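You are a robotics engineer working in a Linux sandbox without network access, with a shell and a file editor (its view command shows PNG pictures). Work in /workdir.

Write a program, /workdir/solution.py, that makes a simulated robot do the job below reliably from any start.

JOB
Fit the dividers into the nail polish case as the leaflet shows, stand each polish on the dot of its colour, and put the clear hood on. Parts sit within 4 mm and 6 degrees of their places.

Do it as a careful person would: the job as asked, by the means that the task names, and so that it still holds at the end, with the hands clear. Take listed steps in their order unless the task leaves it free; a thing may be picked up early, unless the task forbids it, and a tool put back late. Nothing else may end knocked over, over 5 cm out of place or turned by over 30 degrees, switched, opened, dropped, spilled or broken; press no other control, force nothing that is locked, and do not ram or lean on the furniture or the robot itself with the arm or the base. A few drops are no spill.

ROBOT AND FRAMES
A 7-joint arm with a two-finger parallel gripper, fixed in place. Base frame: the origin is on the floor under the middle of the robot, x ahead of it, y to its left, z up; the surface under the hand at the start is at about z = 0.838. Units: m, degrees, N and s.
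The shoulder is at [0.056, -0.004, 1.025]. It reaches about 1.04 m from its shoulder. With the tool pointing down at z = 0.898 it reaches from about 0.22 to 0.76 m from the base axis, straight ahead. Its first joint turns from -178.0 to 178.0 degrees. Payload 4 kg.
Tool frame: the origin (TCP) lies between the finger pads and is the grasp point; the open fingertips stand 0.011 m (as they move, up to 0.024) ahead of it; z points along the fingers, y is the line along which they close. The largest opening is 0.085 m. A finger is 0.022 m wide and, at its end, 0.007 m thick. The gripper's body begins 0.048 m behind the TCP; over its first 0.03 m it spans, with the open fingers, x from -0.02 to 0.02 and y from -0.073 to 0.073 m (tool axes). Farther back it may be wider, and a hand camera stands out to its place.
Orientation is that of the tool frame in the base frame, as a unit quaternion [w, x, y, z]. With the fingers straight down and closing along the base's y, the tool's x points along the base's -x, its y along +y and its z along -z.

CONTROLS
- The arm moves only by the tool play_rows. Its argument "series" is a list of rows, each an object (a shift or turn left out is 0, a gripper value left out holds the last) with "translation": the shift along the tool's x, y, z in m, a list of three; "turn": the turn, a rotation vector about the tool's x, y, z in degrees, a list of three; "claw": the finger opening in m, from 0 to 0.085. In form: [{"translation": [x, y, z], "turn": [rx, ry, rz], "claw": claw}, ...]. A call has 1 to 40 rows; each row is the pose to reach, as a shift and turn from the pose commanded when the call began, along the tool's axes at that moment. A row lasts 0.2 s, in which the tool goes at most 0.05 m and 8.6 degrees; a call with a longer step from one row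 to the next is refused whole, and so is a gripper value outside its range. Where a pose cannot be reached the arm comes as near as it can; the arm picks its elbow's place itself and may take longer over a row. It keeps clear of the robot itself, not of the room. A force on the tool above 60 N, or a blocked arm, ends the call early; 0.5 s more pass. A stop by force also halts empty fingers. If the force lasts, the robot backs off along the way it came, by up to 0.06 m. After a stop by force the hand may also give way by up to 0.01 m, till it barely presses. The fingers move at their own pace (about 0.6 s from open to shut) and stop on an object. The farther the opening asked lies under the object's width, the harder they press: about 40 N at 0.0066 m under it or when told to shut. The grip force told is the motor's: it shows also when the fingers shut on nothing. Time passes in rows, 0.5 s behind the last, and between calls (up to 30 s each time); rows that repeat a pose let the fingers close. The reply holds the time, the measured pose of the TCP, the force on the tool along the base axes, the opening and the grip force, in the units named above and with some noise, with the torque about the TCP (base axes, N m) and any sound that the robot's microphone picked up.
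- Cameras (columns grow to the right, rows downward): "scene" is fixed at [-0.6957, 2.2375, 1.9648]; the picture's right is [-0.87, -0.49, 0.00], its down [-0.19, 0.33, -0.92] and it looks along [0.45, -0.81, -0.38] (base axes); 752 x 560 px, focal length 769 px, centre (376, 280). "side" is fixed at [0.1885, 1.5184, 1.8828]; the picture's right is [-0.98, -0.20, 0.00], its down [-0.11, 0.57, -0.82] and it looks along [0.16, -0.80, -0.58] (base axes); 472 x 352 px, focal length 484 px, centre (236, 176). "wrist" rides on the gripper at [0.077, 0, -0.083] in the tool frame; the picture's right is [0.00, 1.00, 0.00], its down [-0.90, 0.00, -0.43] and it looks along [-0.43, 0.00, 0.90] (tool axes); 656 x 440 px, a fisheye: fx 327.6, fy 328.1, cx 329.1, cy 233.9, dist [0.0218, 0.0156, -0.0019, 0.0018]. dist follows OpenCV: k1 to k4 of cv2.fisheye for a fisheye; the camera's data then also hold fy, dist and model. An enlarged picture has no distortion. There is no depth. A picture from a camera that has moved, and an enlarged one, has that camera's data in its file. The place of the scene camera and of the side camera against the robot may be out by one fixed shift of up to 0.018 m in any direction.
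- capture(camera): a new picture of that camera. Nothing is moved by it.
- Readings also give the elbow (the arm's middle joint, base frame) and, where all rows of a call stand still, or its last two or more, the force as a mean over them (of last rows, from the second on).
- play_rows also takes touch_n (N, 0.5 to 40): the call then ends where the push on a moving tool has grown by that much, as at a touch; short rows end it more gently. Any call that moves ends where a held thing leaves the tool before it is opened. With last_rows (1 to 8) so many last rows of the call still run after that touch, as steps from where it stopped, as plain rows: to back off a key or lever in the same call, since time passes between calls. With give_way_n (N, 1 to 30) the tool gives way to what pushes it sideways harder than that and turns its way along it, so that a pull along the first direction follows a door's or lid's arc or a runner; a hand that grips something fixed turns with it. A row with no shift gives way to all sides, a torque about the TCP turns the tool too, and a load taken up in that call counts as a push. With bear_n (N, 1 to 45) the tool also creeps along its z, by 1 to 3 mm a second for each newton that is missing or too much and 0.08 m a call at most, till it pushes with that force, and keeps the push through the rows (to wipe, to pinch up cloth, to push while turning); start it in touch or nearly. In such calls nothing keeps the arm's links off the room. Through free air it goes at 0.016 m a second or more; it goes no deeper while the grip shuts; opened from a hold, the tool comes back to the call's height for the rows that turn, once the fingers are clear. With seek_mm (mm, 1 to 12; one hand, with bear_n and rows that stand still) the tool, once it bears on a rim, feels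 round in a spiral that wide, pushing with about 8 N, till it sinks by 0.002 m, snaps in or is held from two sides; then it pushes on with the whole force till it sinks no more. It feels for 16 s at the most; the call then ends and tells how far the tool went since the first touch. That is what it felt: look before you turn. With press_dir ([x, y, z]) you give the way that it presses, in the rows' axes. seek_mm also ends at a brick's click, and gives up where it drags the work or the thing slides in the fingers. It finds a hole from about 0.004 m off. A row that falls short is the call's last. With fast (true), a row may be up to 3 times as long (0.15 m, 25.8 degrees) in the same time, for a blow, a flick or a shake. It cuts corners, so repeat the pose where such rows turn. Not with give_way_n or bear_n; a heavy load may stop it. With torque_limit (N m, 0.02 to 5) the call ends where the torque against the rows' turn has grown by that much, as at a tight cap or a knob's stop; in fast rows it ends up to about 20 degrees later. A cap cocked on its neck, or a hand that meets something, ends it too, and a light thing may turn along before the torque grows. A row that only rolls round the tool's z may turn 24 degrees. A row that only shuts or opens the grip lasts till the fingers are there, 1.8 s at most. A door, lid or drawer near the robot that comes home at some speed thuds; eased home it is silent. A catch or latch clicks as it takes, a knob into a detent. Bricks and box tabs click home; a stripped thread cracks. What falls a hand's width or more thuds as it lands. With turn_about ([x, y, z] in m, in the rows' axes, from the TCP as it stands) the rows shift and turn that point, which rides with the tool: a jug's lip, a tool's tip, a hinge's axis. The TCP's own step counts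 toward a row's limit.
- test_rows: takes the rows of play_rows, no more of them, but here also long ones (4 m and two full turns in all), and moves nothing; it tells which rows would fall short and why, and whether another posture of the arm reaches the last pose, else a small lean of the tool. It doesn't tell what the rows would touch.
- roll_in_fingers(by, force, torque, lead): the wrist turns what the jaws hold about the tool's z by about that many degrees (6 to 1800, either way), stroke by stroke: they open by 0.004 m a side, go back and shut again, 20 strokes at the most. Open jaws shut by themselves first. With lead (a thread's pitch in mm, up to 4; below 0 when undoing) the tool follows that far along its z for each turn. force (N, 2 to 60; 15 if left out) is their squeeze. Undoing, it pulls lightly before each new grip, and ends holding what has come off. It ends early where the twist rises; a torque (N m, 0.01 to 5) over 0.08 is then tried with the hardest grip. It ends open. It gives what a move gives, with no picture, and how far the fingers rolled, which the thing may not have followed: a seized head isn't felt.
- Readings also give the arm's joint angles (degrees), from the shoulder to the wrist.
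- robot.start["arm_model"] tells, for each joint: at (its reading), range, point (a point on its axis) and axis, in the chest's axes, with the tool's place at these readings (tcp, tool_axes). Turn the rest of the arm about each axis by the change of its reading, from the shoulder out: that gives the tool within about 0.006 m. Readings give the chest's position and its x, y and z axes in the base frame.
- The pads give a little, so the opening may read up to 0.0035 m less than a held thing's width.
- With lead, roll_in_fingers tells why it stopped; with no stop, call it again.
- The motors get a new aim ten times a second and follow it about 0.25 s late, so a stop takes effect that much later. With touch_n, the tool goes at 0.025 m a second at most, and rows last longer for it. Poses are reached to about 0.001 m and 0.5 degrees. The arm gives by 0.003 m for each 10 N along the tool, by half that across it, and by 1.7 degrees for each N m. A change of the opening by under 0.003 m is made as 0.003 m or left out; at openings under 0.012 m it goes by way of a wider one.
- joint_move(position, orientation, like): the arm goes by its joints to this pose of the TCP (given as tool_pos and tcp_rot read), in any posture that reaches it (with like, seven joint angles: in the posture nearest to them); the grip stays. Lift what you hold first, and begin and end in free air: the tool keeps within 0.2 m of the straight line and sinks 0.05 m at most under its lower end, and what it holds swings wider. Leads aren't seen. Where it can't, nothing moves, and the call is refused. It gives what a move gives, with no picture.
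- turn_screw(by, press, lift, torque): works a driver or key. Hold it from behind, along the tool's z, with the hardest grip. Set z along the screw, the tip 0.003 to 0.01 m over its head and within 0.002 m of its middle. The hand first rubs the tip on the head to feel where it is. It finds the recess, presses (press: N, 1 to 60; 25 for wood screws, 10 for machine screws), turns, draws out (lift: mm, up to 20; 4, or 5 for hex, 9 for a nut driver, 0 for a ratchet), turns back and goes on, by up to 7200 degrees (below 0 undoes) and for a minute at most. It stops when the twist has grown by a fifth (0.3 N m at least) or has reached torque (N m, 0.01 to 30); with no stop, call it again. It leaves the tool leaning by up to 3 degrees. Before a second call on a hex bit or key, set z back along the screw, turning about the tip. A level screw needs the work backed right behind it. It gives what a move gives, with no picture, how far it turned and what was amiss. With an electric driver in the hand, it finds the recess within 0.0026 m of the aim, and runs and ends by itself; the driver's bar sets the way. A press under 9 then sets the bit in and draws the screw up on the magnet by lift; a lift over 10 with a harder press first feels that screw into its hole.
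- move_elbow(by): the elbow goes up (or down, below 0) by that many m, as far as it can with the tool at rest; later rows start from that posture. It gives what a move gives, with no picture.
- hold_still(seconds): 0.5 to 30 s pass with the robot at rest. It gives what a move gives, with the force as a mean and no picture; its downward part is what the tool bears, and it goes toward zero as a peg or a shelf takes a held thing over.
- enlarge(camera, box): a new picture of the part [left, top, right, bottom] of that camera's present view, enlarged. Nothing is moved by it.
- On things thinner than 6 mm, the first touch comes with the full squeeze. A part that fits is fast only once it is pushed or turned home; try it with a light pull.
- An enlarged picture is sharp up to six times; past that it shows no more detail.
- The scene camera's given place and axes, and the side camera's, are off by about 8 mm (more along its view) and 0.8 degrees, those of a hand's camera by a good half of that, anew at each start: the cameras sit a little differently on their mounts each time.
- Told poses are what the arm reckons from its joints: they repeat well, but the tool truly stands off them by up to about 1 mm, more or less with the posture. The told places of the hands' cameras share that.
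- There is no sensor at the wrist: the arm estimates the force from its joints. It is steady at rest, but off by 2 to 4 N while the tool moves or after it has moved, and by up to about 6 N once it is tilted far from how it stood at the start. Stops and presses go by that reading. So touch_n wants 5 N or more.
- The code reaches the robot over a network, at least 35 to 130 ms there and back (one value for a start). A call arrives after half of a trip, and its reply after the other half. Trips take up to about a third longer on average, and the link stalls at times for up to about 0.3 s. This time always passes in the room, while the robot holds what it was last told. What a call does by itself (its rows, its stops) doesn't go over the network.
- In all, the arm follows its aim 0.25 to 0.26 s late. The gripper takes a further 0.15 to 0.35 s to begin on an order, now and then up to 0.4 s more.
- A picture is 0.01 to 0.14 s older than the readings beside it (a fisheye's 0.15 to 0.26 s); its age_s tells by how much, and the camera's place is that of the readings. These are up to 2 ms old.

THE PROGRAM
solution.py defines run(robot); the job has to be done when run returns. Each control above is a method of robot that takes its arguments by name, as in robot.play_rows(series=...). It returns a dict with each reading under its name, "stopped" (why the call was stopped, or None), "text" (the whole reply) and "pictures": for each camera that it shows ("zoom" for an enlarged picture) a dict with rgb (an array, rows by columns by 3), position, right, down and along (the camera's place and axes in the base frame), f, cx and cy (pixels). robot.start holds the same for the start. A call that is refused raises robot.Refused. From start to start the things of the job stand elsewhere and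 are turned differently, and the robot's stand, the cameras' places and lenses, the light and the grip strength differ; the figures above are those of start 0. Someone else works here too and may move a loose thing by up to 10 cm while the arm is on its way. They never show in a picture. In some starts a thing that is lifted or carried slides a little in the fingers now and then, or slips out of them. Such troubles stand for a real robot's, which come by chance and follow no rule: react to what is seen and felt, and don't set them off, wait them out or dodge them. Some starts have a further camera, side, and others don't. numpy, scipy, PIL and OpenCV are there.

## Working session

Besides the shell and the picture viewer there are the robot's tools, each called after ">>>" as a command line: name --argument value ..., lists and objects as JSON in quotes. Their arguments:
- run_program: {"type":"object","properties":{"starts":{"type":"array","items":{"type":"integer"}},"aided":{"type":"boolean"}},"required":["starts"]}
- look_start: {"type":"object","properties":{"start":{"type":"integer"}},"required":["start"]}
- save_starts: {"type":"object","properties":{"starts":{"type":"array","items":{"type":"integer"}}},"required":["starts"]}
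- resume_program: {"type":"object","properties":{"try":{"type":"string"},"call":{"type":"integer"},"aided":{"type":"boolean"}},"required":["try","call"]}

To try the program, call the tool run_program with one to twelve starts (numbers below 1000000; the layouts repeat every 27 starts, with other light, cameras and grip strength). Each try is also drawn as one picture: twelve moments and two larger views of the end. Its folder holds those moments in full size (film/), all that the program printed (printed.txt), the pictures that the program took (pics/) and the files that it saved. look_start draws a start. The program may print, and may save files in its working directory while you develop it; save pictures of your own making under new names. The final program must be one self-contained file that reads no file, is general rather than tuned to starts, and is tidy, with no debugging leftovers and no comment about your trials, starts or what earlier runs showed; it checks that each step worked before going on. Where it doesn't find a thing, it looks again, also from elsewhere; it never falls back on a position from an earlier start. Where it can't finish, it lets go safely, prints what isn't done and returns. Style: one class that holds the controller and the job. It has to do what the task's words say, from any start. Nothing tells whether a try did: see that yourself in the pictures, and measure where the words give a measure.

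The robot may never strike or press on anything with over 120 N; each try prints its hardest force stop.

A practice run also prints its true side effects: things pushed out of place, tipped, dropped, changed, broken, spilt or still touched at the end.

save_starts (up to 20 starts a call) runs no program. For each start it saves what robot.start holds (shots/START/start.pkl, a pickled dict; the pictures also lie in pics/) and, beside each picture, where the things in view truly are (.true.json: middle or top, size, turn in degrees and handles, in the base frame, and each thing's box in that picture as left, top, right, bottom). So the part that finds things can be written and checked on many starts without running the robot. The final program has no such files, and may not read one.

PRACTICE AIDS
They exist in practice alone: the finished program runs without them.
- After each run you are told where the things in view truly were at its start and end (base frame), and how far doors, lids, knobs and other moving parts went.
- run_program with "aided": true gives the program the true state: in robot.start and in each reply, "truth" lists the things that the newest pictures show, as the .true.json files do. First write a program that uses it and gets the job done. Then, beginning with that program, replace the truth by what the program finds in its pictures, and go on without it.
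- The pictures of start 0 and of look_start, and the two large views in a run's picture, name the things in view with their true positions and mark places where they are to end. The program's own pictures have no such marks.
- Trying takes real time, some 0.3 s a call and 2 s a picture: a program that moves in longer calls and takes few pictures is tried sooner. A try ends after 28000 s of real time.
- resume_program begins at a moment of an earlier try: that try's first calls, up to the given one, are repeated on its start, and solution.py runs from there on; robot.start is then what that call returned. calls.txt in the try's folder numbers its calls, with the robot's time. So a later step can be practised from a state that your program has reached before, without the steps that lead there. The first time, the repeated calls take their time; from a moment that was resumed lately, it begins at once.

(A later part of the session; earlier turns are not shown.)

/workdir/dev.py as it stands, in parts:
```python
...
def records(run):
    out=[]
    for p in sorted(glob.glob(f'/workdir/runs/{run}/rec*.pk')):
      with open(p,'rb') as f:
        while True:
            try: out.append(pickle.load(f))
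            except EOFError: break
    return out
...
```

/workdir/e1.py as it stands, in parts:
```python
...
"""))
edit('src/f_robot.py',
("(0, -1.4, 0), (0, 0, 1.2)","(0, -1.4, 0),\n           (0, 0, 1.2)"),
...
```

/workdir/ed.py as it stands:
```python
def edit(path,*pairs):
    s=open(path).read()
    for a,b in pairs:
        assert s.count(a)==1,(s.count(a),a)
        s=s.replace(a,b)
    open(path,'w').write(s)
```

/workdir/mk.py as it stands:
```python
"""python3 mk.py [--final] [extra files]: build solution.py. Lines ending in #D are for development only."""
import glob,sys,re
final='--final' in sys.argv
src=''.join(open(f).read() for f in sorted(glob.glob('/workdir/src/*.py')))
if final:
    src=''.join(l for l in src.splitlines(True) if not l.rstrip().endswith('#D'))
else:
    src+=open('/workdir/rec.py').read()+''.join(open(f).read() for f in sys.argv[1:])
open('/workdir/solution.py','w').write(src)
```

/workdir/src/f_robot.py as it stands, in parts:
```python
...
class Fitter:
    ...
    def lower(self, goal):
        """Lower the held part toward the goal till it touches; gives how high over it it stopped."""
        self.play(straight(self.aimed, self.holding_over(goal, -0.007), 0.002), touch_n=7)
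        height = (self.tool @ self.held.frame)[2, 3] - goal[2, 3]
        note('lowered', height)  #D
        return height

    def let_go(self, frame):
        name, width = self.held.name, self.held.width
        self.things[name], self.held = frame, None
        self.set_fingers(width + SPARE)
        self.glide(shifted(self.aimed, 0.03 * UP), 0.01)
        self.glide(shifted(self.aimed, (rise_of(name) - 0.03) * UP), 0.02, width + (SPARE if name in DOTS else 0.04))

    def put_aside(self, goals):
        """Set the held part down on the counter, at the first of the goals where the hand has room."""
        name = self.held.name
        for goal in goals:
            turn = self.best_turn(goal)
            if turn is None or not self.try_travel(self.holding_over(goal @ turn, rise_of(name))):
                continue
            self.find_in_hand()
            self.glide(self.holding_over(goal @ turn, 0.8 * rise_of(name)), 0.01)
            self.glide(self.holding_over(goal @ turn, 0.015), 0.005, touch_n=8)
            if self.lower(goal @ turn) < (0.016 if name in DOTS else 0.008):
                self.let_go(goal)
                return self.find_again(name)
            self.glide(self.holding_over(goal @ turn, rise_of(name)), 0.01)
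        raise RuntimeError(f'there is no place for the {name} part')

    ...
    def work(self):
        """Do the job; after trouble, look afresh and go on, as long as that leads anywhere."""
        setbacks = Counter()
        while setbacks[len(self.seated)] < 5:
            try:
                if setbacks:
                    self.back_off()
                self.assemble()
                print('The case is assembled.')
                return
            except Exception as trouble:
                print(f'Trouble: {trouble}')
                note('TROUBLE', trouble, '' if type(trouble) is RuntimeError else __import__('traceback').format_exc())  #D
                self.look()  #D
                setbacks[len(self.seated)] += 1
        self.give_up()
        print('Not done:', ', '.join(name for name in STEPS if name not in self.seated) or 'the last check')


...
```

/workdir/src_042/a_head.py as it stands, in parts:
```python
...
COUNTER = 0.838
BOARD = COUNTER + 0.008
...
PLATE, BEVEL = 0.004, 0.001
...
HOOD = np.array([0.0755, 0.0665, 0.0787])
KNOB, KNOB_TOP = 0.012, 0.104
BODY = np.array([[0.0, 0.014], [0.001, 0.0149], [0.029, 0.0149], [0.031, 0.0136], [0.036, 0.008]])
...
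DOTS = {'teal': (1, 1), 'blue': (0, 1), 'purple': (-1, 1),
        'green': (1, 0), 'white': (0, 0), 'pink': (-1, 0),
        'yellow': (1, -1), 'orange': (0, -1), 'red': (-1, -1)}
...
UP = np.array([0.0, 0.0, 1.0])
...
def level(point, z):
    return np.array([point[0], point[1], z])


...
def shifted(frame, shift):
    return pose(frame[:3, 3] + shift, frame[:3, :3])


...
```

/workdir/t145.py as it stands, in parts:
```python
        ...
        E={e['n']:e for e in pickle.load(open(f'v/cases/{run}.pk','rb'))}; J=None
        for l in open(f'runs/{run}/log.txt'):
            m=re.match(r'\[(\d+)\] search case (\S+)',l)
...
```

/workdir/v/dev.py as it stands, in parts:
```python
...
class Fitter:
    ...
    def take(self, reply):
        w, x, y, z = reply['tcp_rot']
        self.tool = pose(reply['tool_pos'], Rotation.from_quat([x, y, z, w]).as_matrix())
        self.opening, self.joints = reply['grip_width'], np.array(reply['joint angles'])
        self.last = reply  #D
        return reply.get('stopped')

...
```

View /workdir/v/m.png

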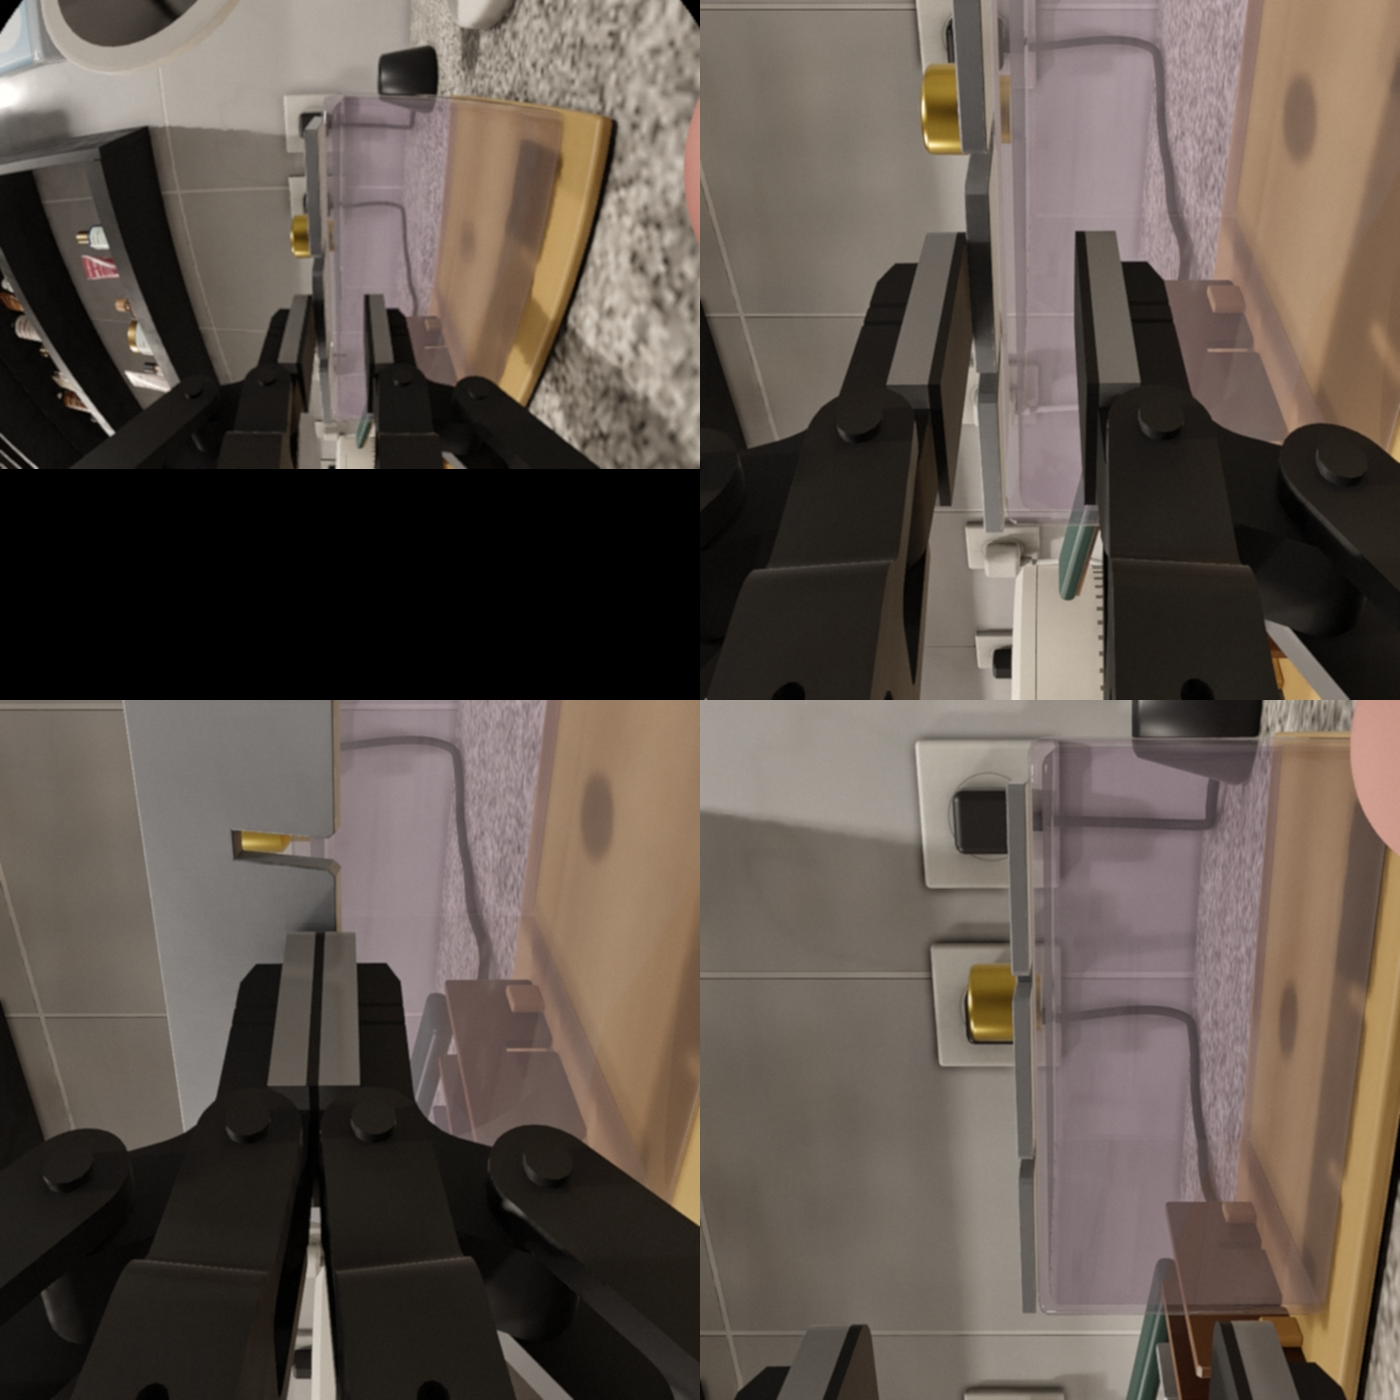

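```bash
cd /workdir; for r in runs/038* runs/04[01]*; do grep -a -m1 "\] hood " $r/log.txt | sed 's/.*\] hood \([0-9.]*\) \[\(.*\)\] yaw.*/\1 \2/' | awk '{printf "%.2f/%s ", $1, $4}'; done; echo; cat > t146.py <<'EOF'
from dev import *
import re
for run in sorted(os.listdir('runs')):
    if run[:3] not in('035','037','038','040','041') or not os.path.exists(f'runs/{run}/log.txt'): continue
    L=open(f'runs/{run}/log.txt').read().splitlines(); R=None
    for i,l in enumerate(L):
        m=re.match(r'\[(\d+)\] PLAN (grey|brown) \d \[(.*?)\] yaw.* w34 ',l)
        if not m: continue
        j=next((k for k in range(i+1,len(L)) if 'PLAN' in L[k] or 'TROUBLE' in L[k]),len(L)); low=[x for x in L[i:j] if 'lowered' in x]
        if not low or j>=len(L): continue
        ag=next((x for x in L[j:j+8] if '] again' in x),None)
        if not ag: continue
        R=R or records(run); n=int(ag[1:ag.index(']')]); T=R[n][2]['truth']
        tz=[t['centre'][2] for t in T if 'divider' in t['name'] and t['centre'][2]>.91]; hz=[t['centre'][2] for t in T if 'hood' in t['name']]
        print(run,n,m[2],'goal',m[3].split()[2],'felt %.1f'%(1e3*float(low[-1].split()[-1])),'true',tz,hz,ag.split(' ',4)[4][:95],re.findall(r'lean \d+>\d+',l),'w',R[n+3][2].get('grip_width'))
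EOF
OMP_NUM_THREADS=1 python3 t146.py; grep -n "^def find_leaning_hood" -A16 src/c_find.py; grep -n "^def carve" -A45 src/d_room.py
```

```text
0.67/845.4 0.70/844.6 0.54/845.6 0.68/845. 0.73/846. 0.60/843. 0.75/843.6 0.56/845.3 0.78/845.8 0.66/845.8 0.64/844.8 0.74/847.4 0.61/844.5 0.70/845.1 0.75/844.5 0.78/845.4 0.83/845.6 0.76/845.7 0.57/844. 0.75/844. 0.66/844.6 0.71/845.9 0.75/844.9 0.61/844.9 
035_start197 452 brown goal 918.8 felt 3.0 true [0.922] [0.89] 0.871 1.0 d[-0.1  1.8 -0.1] r[-0. -0. -0.] [ 306.3 -443.6  920.7] yaw -87.0 tilt [  3.  -57.2] ['lean 2>0'] w 0.004
035_start199 222 grey goal 926. felt 3.4 true [0.93] [0.898] 0.6746 1.0 d[-0.6 -0.2  0.3] r[ 0.  -0.4  0. ] [637.2  70.9 926.1] yaw -58.6 tilt [ 29.9 -48.9] ['lean 0>0'] w 0.004
035_start200 278 brown goal 918. felt 2.3 true [0.922] [0.89] 0.6762 1.0 d[-0.2 -0.4 -0.2] r[ 0.  0. -0.] [466.3  74.4 917.8] yaw -129.2 tilt [-36.2 -44.4] ['lean 0>0'] w 0.0044
037_start210 241 grey goal 926.1 felt 2.9 true [0.93] [0.898] 0.5556 1.0 d[ 0.2 -0.5 -0.1] r[ 0.   0.4 -0. ] [645.7 121.2 925.8] yaw -42.0 tilt [ 42.6 -38.3] ['lean 20>0'] w 0.0044
037_start211 299 brown goal 924.4 felt 5.2 true [0.93] [0.898] 0.5482 1.0 d[-0.1  1.4  0. ] r[-0. -0.  0.] [ 500.2 -499.6  926. ] yaw -86.3 tilt [  3.7 -57.2] ['lean 3>0'] w 0.004
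037_start213 335 brown goal 918.3 felt 2.8 true [0.922] [0.89] 0.6688 1.0 d[-0.2 -1.   0. ] r[-0. -0. -0.] [448.8  69.7 917.5] yaw -137.9 tilt [-42.5 -38.4] ['lean 3>0'] w 0.0043
037_start215 345 brown goal 919.5 felt 0.9 true [0.922] [0.89] 0.6096 1.0 d[0.9 2.  0.3] r[-0.   0.6 -0. ] [ 368.  -393.6  921.6] yaw 176.1 tilt [-57.2   3.9] ['lean 2>0'] w 0.004
040_start229 183 brown goal 926.6 felt 2.8 true [0.93] [0.898] 0.585 1.0 d[ 0.2 -1.3 -0.1] r[0. 0. 0.] [ 483.5 -347.5  925.5] yaw -95.2 tilt [ -5.2 -57.1] ['lean 1>0'] w 0.004
040_start229 262 brown goal 925.7 felt 4.0 true [0.93] [0.898] 0.6539 1.0 d[ 0.4  0.  -0.2] r[ 0.   0.1 -0. ] [ 483.5 -349.5  925.8] yaw -94.6 tilt [ -4.6 -57 ['lean 19>0'] w 0.004
295:def find_leaning_hood(views, guess):
296-    """The best (score, pose) of the hood near a guess, also where it leans on something."""
297-    knob = pose(KNOB_TOP * UP, np.eye(3))
298-
299-    def judged(frame):
300-        return fit_hood(views, frame, [[5, 5, 6, 4, 4, 4], [1.5, 1.5, 2, 1, 1, 1]])
301-
302-    def shaken(frame, by):
303-        return nudged(frame @ knob, by[:6] * [0.008, 0.008, 0.015, 0.15, 0.15, 0.1]) @ np.linalg.inv(knob)
304-
305-    found = [judged(nudged(guess, [0, 0, lift, 0, 0, turn])) for lift in (0.0, 0.03) for turn in (0.0, np.pi / 2)]
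306-    return improved(found, judged, shaken, 60)
307-
308-
309-def short_edges(view, name, pixel, tangent, normal):
310-    """From 0 to 1 along a normal, how surely an edge crosses it that is as long as the tangent and ends there."""
311-    lanes = pixel + np.reshape([0.0, -0.7, 0.7, -3.2, 3.2], (5, 1)) * tangent
153:def carve(room, views, things):
154-    """Free the space through which the views see the counter, a board or a thing of the job."""
155-    grid = room.grid
156-    boards = plan_map(views, 'wood', grid, BOARD) > 0.35
157-    for name, frame in things.items():
158-        if abs(frame[2, 3] - BOARD) < 0.002 and tilt_of(frame) < 5:
159-            boards |= distance_to(name, frame, grid + (BOARD + 0.015) * UP) < 0.008
160-    room.board |= tidied(tidied(tidied(boards, cv2.MORPH_OPEN, 3), cv2.MORPH_CLOSE, 9), cv2.MORPH_OPEN, 9)
161-    for view in views:
162-        bare = bare_counter(view, room.row)
163-        room.counter |= sample(bare, project(view, grid + COUNTER * UP)) > 0.5
164-        lowest = np.where(bare, COUNTER, 9).astype(np.float32)
165-        lowest[(layer(view, 'wood') > 0.25) & (grid_lookup(room.board, grid, foot_points(view, BOARD)) > 0.5)] = COUNTER
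166-        for name, frame in things.items():
167-            box = carry(frame, bounds(name))
168-            inside = np.zeros(lowest.shape, np.uint8)
169-            cv2.fillConvexPoly(inside, cv2.convexHull(np.clip(project(view, box), -2e4, 2e4).astype(np.int32)), 1)
170-            inside = (inside > 0) & (layer(view, name) > 0.5 if name in DOTS else True)
171-            lowest[inside] = np.minimum(lowest[inside], box[:, 2].max())
172-        lowest[view.clear < 0.5] = 9
173-        lowest = cv2.morphologyEx(lowest, cv2.MORPH_OPEN, np.ones((5, 5), np.uint8))
174-        for k, z in enumerate(room.heights):
175-            room.free[k] |= sample(9 - lowest, project(view, grid + z * UP)) > 9 - z
176-    room.free[room.heights < 0.96] |= room.board
177-    for name, frame in things.items():
178-        spot = np.linalg.norm(grid[..., :2] - frame[:2, 3], axis=-1) < 0.14
179-        points = grid[spot] + room.heights[:, None, None] * UP
180-        local, box = carry(np.linalg.inv(frame), points), bounds(name, 0.02)
181-        room.free[:, spot] |= (distance_to(name, frame, points) < 0.014 if name in DOTS or tilt_of(frame) > 5
182-                               else np.all((local > box[0]) & (local < box[-1] + UP), -1))
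183-    solid = np.array([tidied(~free, cv2.MORPH_OPEN, 3 if z > COUNTER + 0.04 else 1)
184-                      for z, free in zip(room.heights, room.free)])
185-    for k in np.nonzero(room.heights > 1.03)[0]:
186-        solid[k] &= tidied(solid[k - 1], cv2.MORPH_DILATE, 1 + 2 * (k % 2)) | room.wall
187-    labels, _ = ndimage.label(solid)
188-    solid &= (np.bincount(labels.ravel()) > 60)[labels]
189-    room.gaps = room.step * np.float32(ndimage.distance_transform_edt(~solid) - ndimage.distance_transform_edt(solid))
190-
191-
192-def room_at(room, things, tools, balls):
193-    """For each pose, the room that its balls have. Surfaces that are known well count as farther off than they are."""
194-    points = np.swapaxes(tools[:, :3, :3] @ balls[:, :3].T + tools[:, :3, 3:], 1, 2)
195-    radii = np.broadcast_to(balls[:, 3], points.shape[:2])
196-    gap = 5 * (points[..., 2] - radii - COUNTER)
197-    if room is not None:
198-        columns, rows = np.moveaxis(grid_index(room.grid, points), -1, 0)
```

```bash
cd /workdir && cat > t147.py <<'EOF'
from dev import *
import re
from collections import defaultdict
G=defaultdict(list)
for run in sorted(os.listdir('runs')):
    if run[:3] not in('034','035','037','038','040','041') or not os.path.exists(f'runs/{run}/log.txt'): continue
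    R=records(run); last=-1
    for l in open(f'runs/{run}/log.txt'):
        m=re.match(r'\[(\d+)\] +(leaning )?hood (\S+) \[(.*?)\] yaw \S+ tilt \[(.*)\]',l)
        if not m or int(m[1])>=len(R): continue
        n=int(m[1]); T=[t for k in range(max(0,n-40),n+1) for t in R[k][2].get('truth',[]) if 'hood' in t['name']]
        p=np.array(m[4].split(),float)
        if T and np.linalg.norm(p[:2]/1e3-T[-1]['centre'][:2])<.02: G['close' if m[2] else 'far',round(T[-1]['centre'][2]*1e3-52),T[-1]['tilt']].append((p[2],np.linalg.norm(np.array(m[5].split(),float))))
for k,v in sorted(G.items()): v=np.array(v); print(k,len(v),np.percentile(v[:,0],[0,5,50,95,100]).round(1),'tilt max',v[:,1].max().round(1))
EOF
OMP_NUM_THREADS=1 python3 t147.py; grep -n "HOOD" src/*.py; sed -n 192,223p src/d_room.py
```

```text
('close', 838, 0) 6 [832.3 833.6 838.6 839.  839. ] tilt max 2.3
('close', 846, 0) 4 [846.3 846.3 846.8 847.1 847.1] tilt max 0.5
('far', 838, 0) 64 [831.4 836.2 837.8 839.8 841.4] tilt max 0.1
('far', 846, 0) 95 [837.7 841.5 845.1 846.  847.4] tilt max 0.2
src/a_head.py:26:HOOD = np.array([0.0755, 0.0665, 0.0787])
src/b_fit.py:107:    return box_edges(level(-HOOD, 0.0), HOOD, eye, creases=False, spacing=0.012)
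src/c_find.py:92:    top, knob = COUNTER + 0.004 + HOOD[2], COUNTER + KNOB_TOP - 0.002
src/c_find.py:94:               ('tint', top, border(HOOD[:2] - 0.006, 6), 2.0), ('tint', top, border(HOOD[:2] + 0.008, 6), -1.5),
src/d_room.py:80:        return [(level(-HOOD, 0.0), HOOD, 0), (HOOD[2] * UP, (KNOB_TOP - 0.008) * UP, KNOB + 0.001)]
src/e_plan.py:137:    return [hood @ pose(out * (abs(out) @ HOOD + 0.014 - WALL) + (HOOD[2] + PLATE / 2) * UP,
src/e_plan.py:164:    if ease_in(plan) > 0.35 or things[name][2, 3] > COUNTER + HOOD[2]:
def room_at(room, things, tools, balls):
    """For each pose, the room that its balls have. Surfaces that are known well count as farther off than they are."""
    points = np.swapaxes(tools[:, :3, :3] @ balls[:, :3].T + tools[:, :3, 3:], 1, 2)
    radii = np.broadcast_to(balls[:, 3], points.shape[:2])
    gap = 5 * (points[..., 2] - radii - COUNTER)
    if room is not None:
        columns, rows = np.moveaxis(grid_index(room.grid, points), -1, 0)
        index = [(points[..., 2] - room.heights[0]) / room.step, rows, columns]
        gap = np.minimum(gap - 5 * (BOARD - COUNTER) * (grid_lookup(room.board, room.grid, points) > 0.3),
                         ndimage.map_coordinates(room.gaps, index, order=1, mode='nearest') - radii)
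        things = {**room.fixed, **things}
    for name, frame in things.items():
        close = np.linalg.norm(points - frame[:3, 3], axis=-1) < (0.14 if name in DOTS else 0.2)
        gap[close] = np.minimum(gap[close], 1.7 * (distance_to(name, frame, points[close]) - radii[close]))
    return gap.min(1)


def free_spots(room, things, frame, name, count):
    """Shifts that bring a thing to the barest stretches of the counter within easy reach, the nearer the better."""
    bare = tidied(room.counter, cv2.MORPH_CLOSE, 7) & ~room.board & np.all(room.gaps[:12] > 0, 0)
    for other, place in things.items():
        hull = grid_index(room.grid, carry(place, bounds(other)))
        bare = cv2.fillConvexPoly(bare.astype(np.uint8), cv2.convexHull(hull.round().astype(np.int32)), 0) > 0
    margins = ndimage.distance_transform_edt(np.pad(bare, 1))[1:-1, 1:-1] * room.step
    spots = room.grid[::2, ::2]
    foot = carry(frame, corners(*np.linspace(bounds(name)[0], bounds(name)[-1], 4).T)) - frame[:3, 3]
    margin = grid_lookup(margins, room.grid, spots[:, :, None] + foot).min(-1)
    reach = np.linalg.norm((spots - SHOULDER)[..., :2], axis=-1)
    merit = (np.minimum(margin, 0.07) - 0.3 * np.maximum(abs(reach - 0.47) - 0.08, 0)
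             - 0.05 * np.linalg.norm((spots - frame[:3, 3])[..., :2], axis=-1))
    merit[margin < 0.015] = -1
    return [level(spots[j, i] - frame[:3, 3], 0.0) for j, i in peaks(merit, count, 7) if merit[j, i] > -1]
```

```bash
cd /workdir && cp -r src src_044 && python3 - <<'EOF'
from ed import edit
edit('src/a_head.py',("KNOB, KNOB_TOP = 0.012, 0.104","ROOF, KNOB, KNOB_TOP = 0.082, 0.012, 0.104"))
edit('src/d_room.py',("[(level(-HOOD, 0.0), HOOD, 0), (HOOD[2] * UP,","[(level(-HOOD, 0.0), level(HOOD, ROOF), 0), (ROOF * UP,"),
 ("abs(frame[2, 3] - BOARD) < 0.002 and","abs(frame[2, 3] - BOARD) < 0.0038 and"))
edit('src/e_plan.py',("(HOOD[2] + PLATE / 2) * UP","(ROOF + PLATE / 2) * UP"))
edit('src/f_robot.py',("""            if self.lower(goal @ turn) < (0.016 if name in DOTS else 0.008):
                self.let_go(goal)
""","""            height, on_hood = self.lower(goal @ turn), goal[2, 3] > COUNTER + ROOF / 2
            if height < (0.016 if name in DOTS else 0.011 if on_hood else 0.008):
                self.let_go(shifted(goal, height * UP) if on_hood else goal)
"""),
('"""Set the held part down on the counter, at the first of the goals where the hand has room."""','"""Set the held part down at the first of the goals where the hand has room. The hood\'s height is felt."""'),
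("setbacks[len(self.seated)] < 5","setbacks[len(self.seated)] < 8"))
EOF
cat x5.py; python3 mk.py x5.py; cat ev.sh
```

```text
class Short(Dropper):
    def assemble(self):
        if self.row is None: self.find_work(); note('BALANCE',1/self.balance)
        if self.balance.min()<1/215:
            self.drops={}; return Dropper.assemble(self)
        self.survey()
        for name in STEPS[:4]: self.do_step(name)
def run(robot):
    np.set_printoptions(suppress=True,linewidth=200)
    rng=rng_of(robot); F=Short(DropRec(robot))
    F.drops={STEPS[k]:int(rng.integers(7,14)) for k in rng.permutation(4)[:3]}
    F.work()
for r in runs/$1_start*; do echo == $r; grep -E "lowered|TROUBLE|BUMP|LOST|SEAT" $r/log.txt | awk '/lowered/{ if ($3>0.004||$3<-0.004) print; next} /SEAT/{ if ($NF>2.5) print; next} {print}' | cut -c1-120; done
```

```bash
cd /workdir && grep -l "class Dropper" *.py; grep -n "class Dropper" runs/037_start210/solution.py; f=$(grep -l "class Dropper" *.py | grep -v solution | head -1); cat $f; diff <(sed -n '/development only/,$p' runs/037_start210/solution.py) <(cat rec.py $f x5.py | sed -n '/development only/,$p') && echo same-harness
```

```text
drop.py
2118:class Dropper(Fitter):


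import zlib
class DropRec(Rec):
    fuse=None
    def play_rows(s,**kw):
        rows=kw['series']; hit=s.fuse is not None and s.fuse<len(rows)
        if hit:
            rows=[dict(r) for r in rows[:s.fuse+4]]
            for r in rows[s.fuse:]: r['claw']=min(.085,s.width+.012)
            kw={**kw,'series':rows}; s.fuse=None
        elif s.fuse is not None: s.fuse-=len(rows)
        rep=s.r.play_rows(**kw); Rec.n+=1; s.save('play_rows',kw,rep)
        return {**rep,'grip_width':0.0} if hit else rep
class Dropper(Fitter):
    drops={}
    def set_fingers(self,opening):
        Fitter.set_fingers(self,opening)
        n=getattr(self,'picking',None)
        if n in self.drops and opening<self.pw:
            self.robot.fuse=self.drops.pop(n); self.robot.width=self.pw; note('FUSE',n,self.robot.fuse)
    def pick(self,plan):
        self.picking,self.pw=plan.name,plan.grasp.width
        try: return Fitter.pick(self,plan)
        finally: self.picking=None
def rng_of(robot): return np.random.default_rng(zlib.crc32(robot.start['pictures']['wrist']['rgb'].tobytes()))
same-harness
```

```bash
cd /workdir && python3 mk.py drop.py x5.py && python3 -c "import solution" && echo built
```

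```text
built
```

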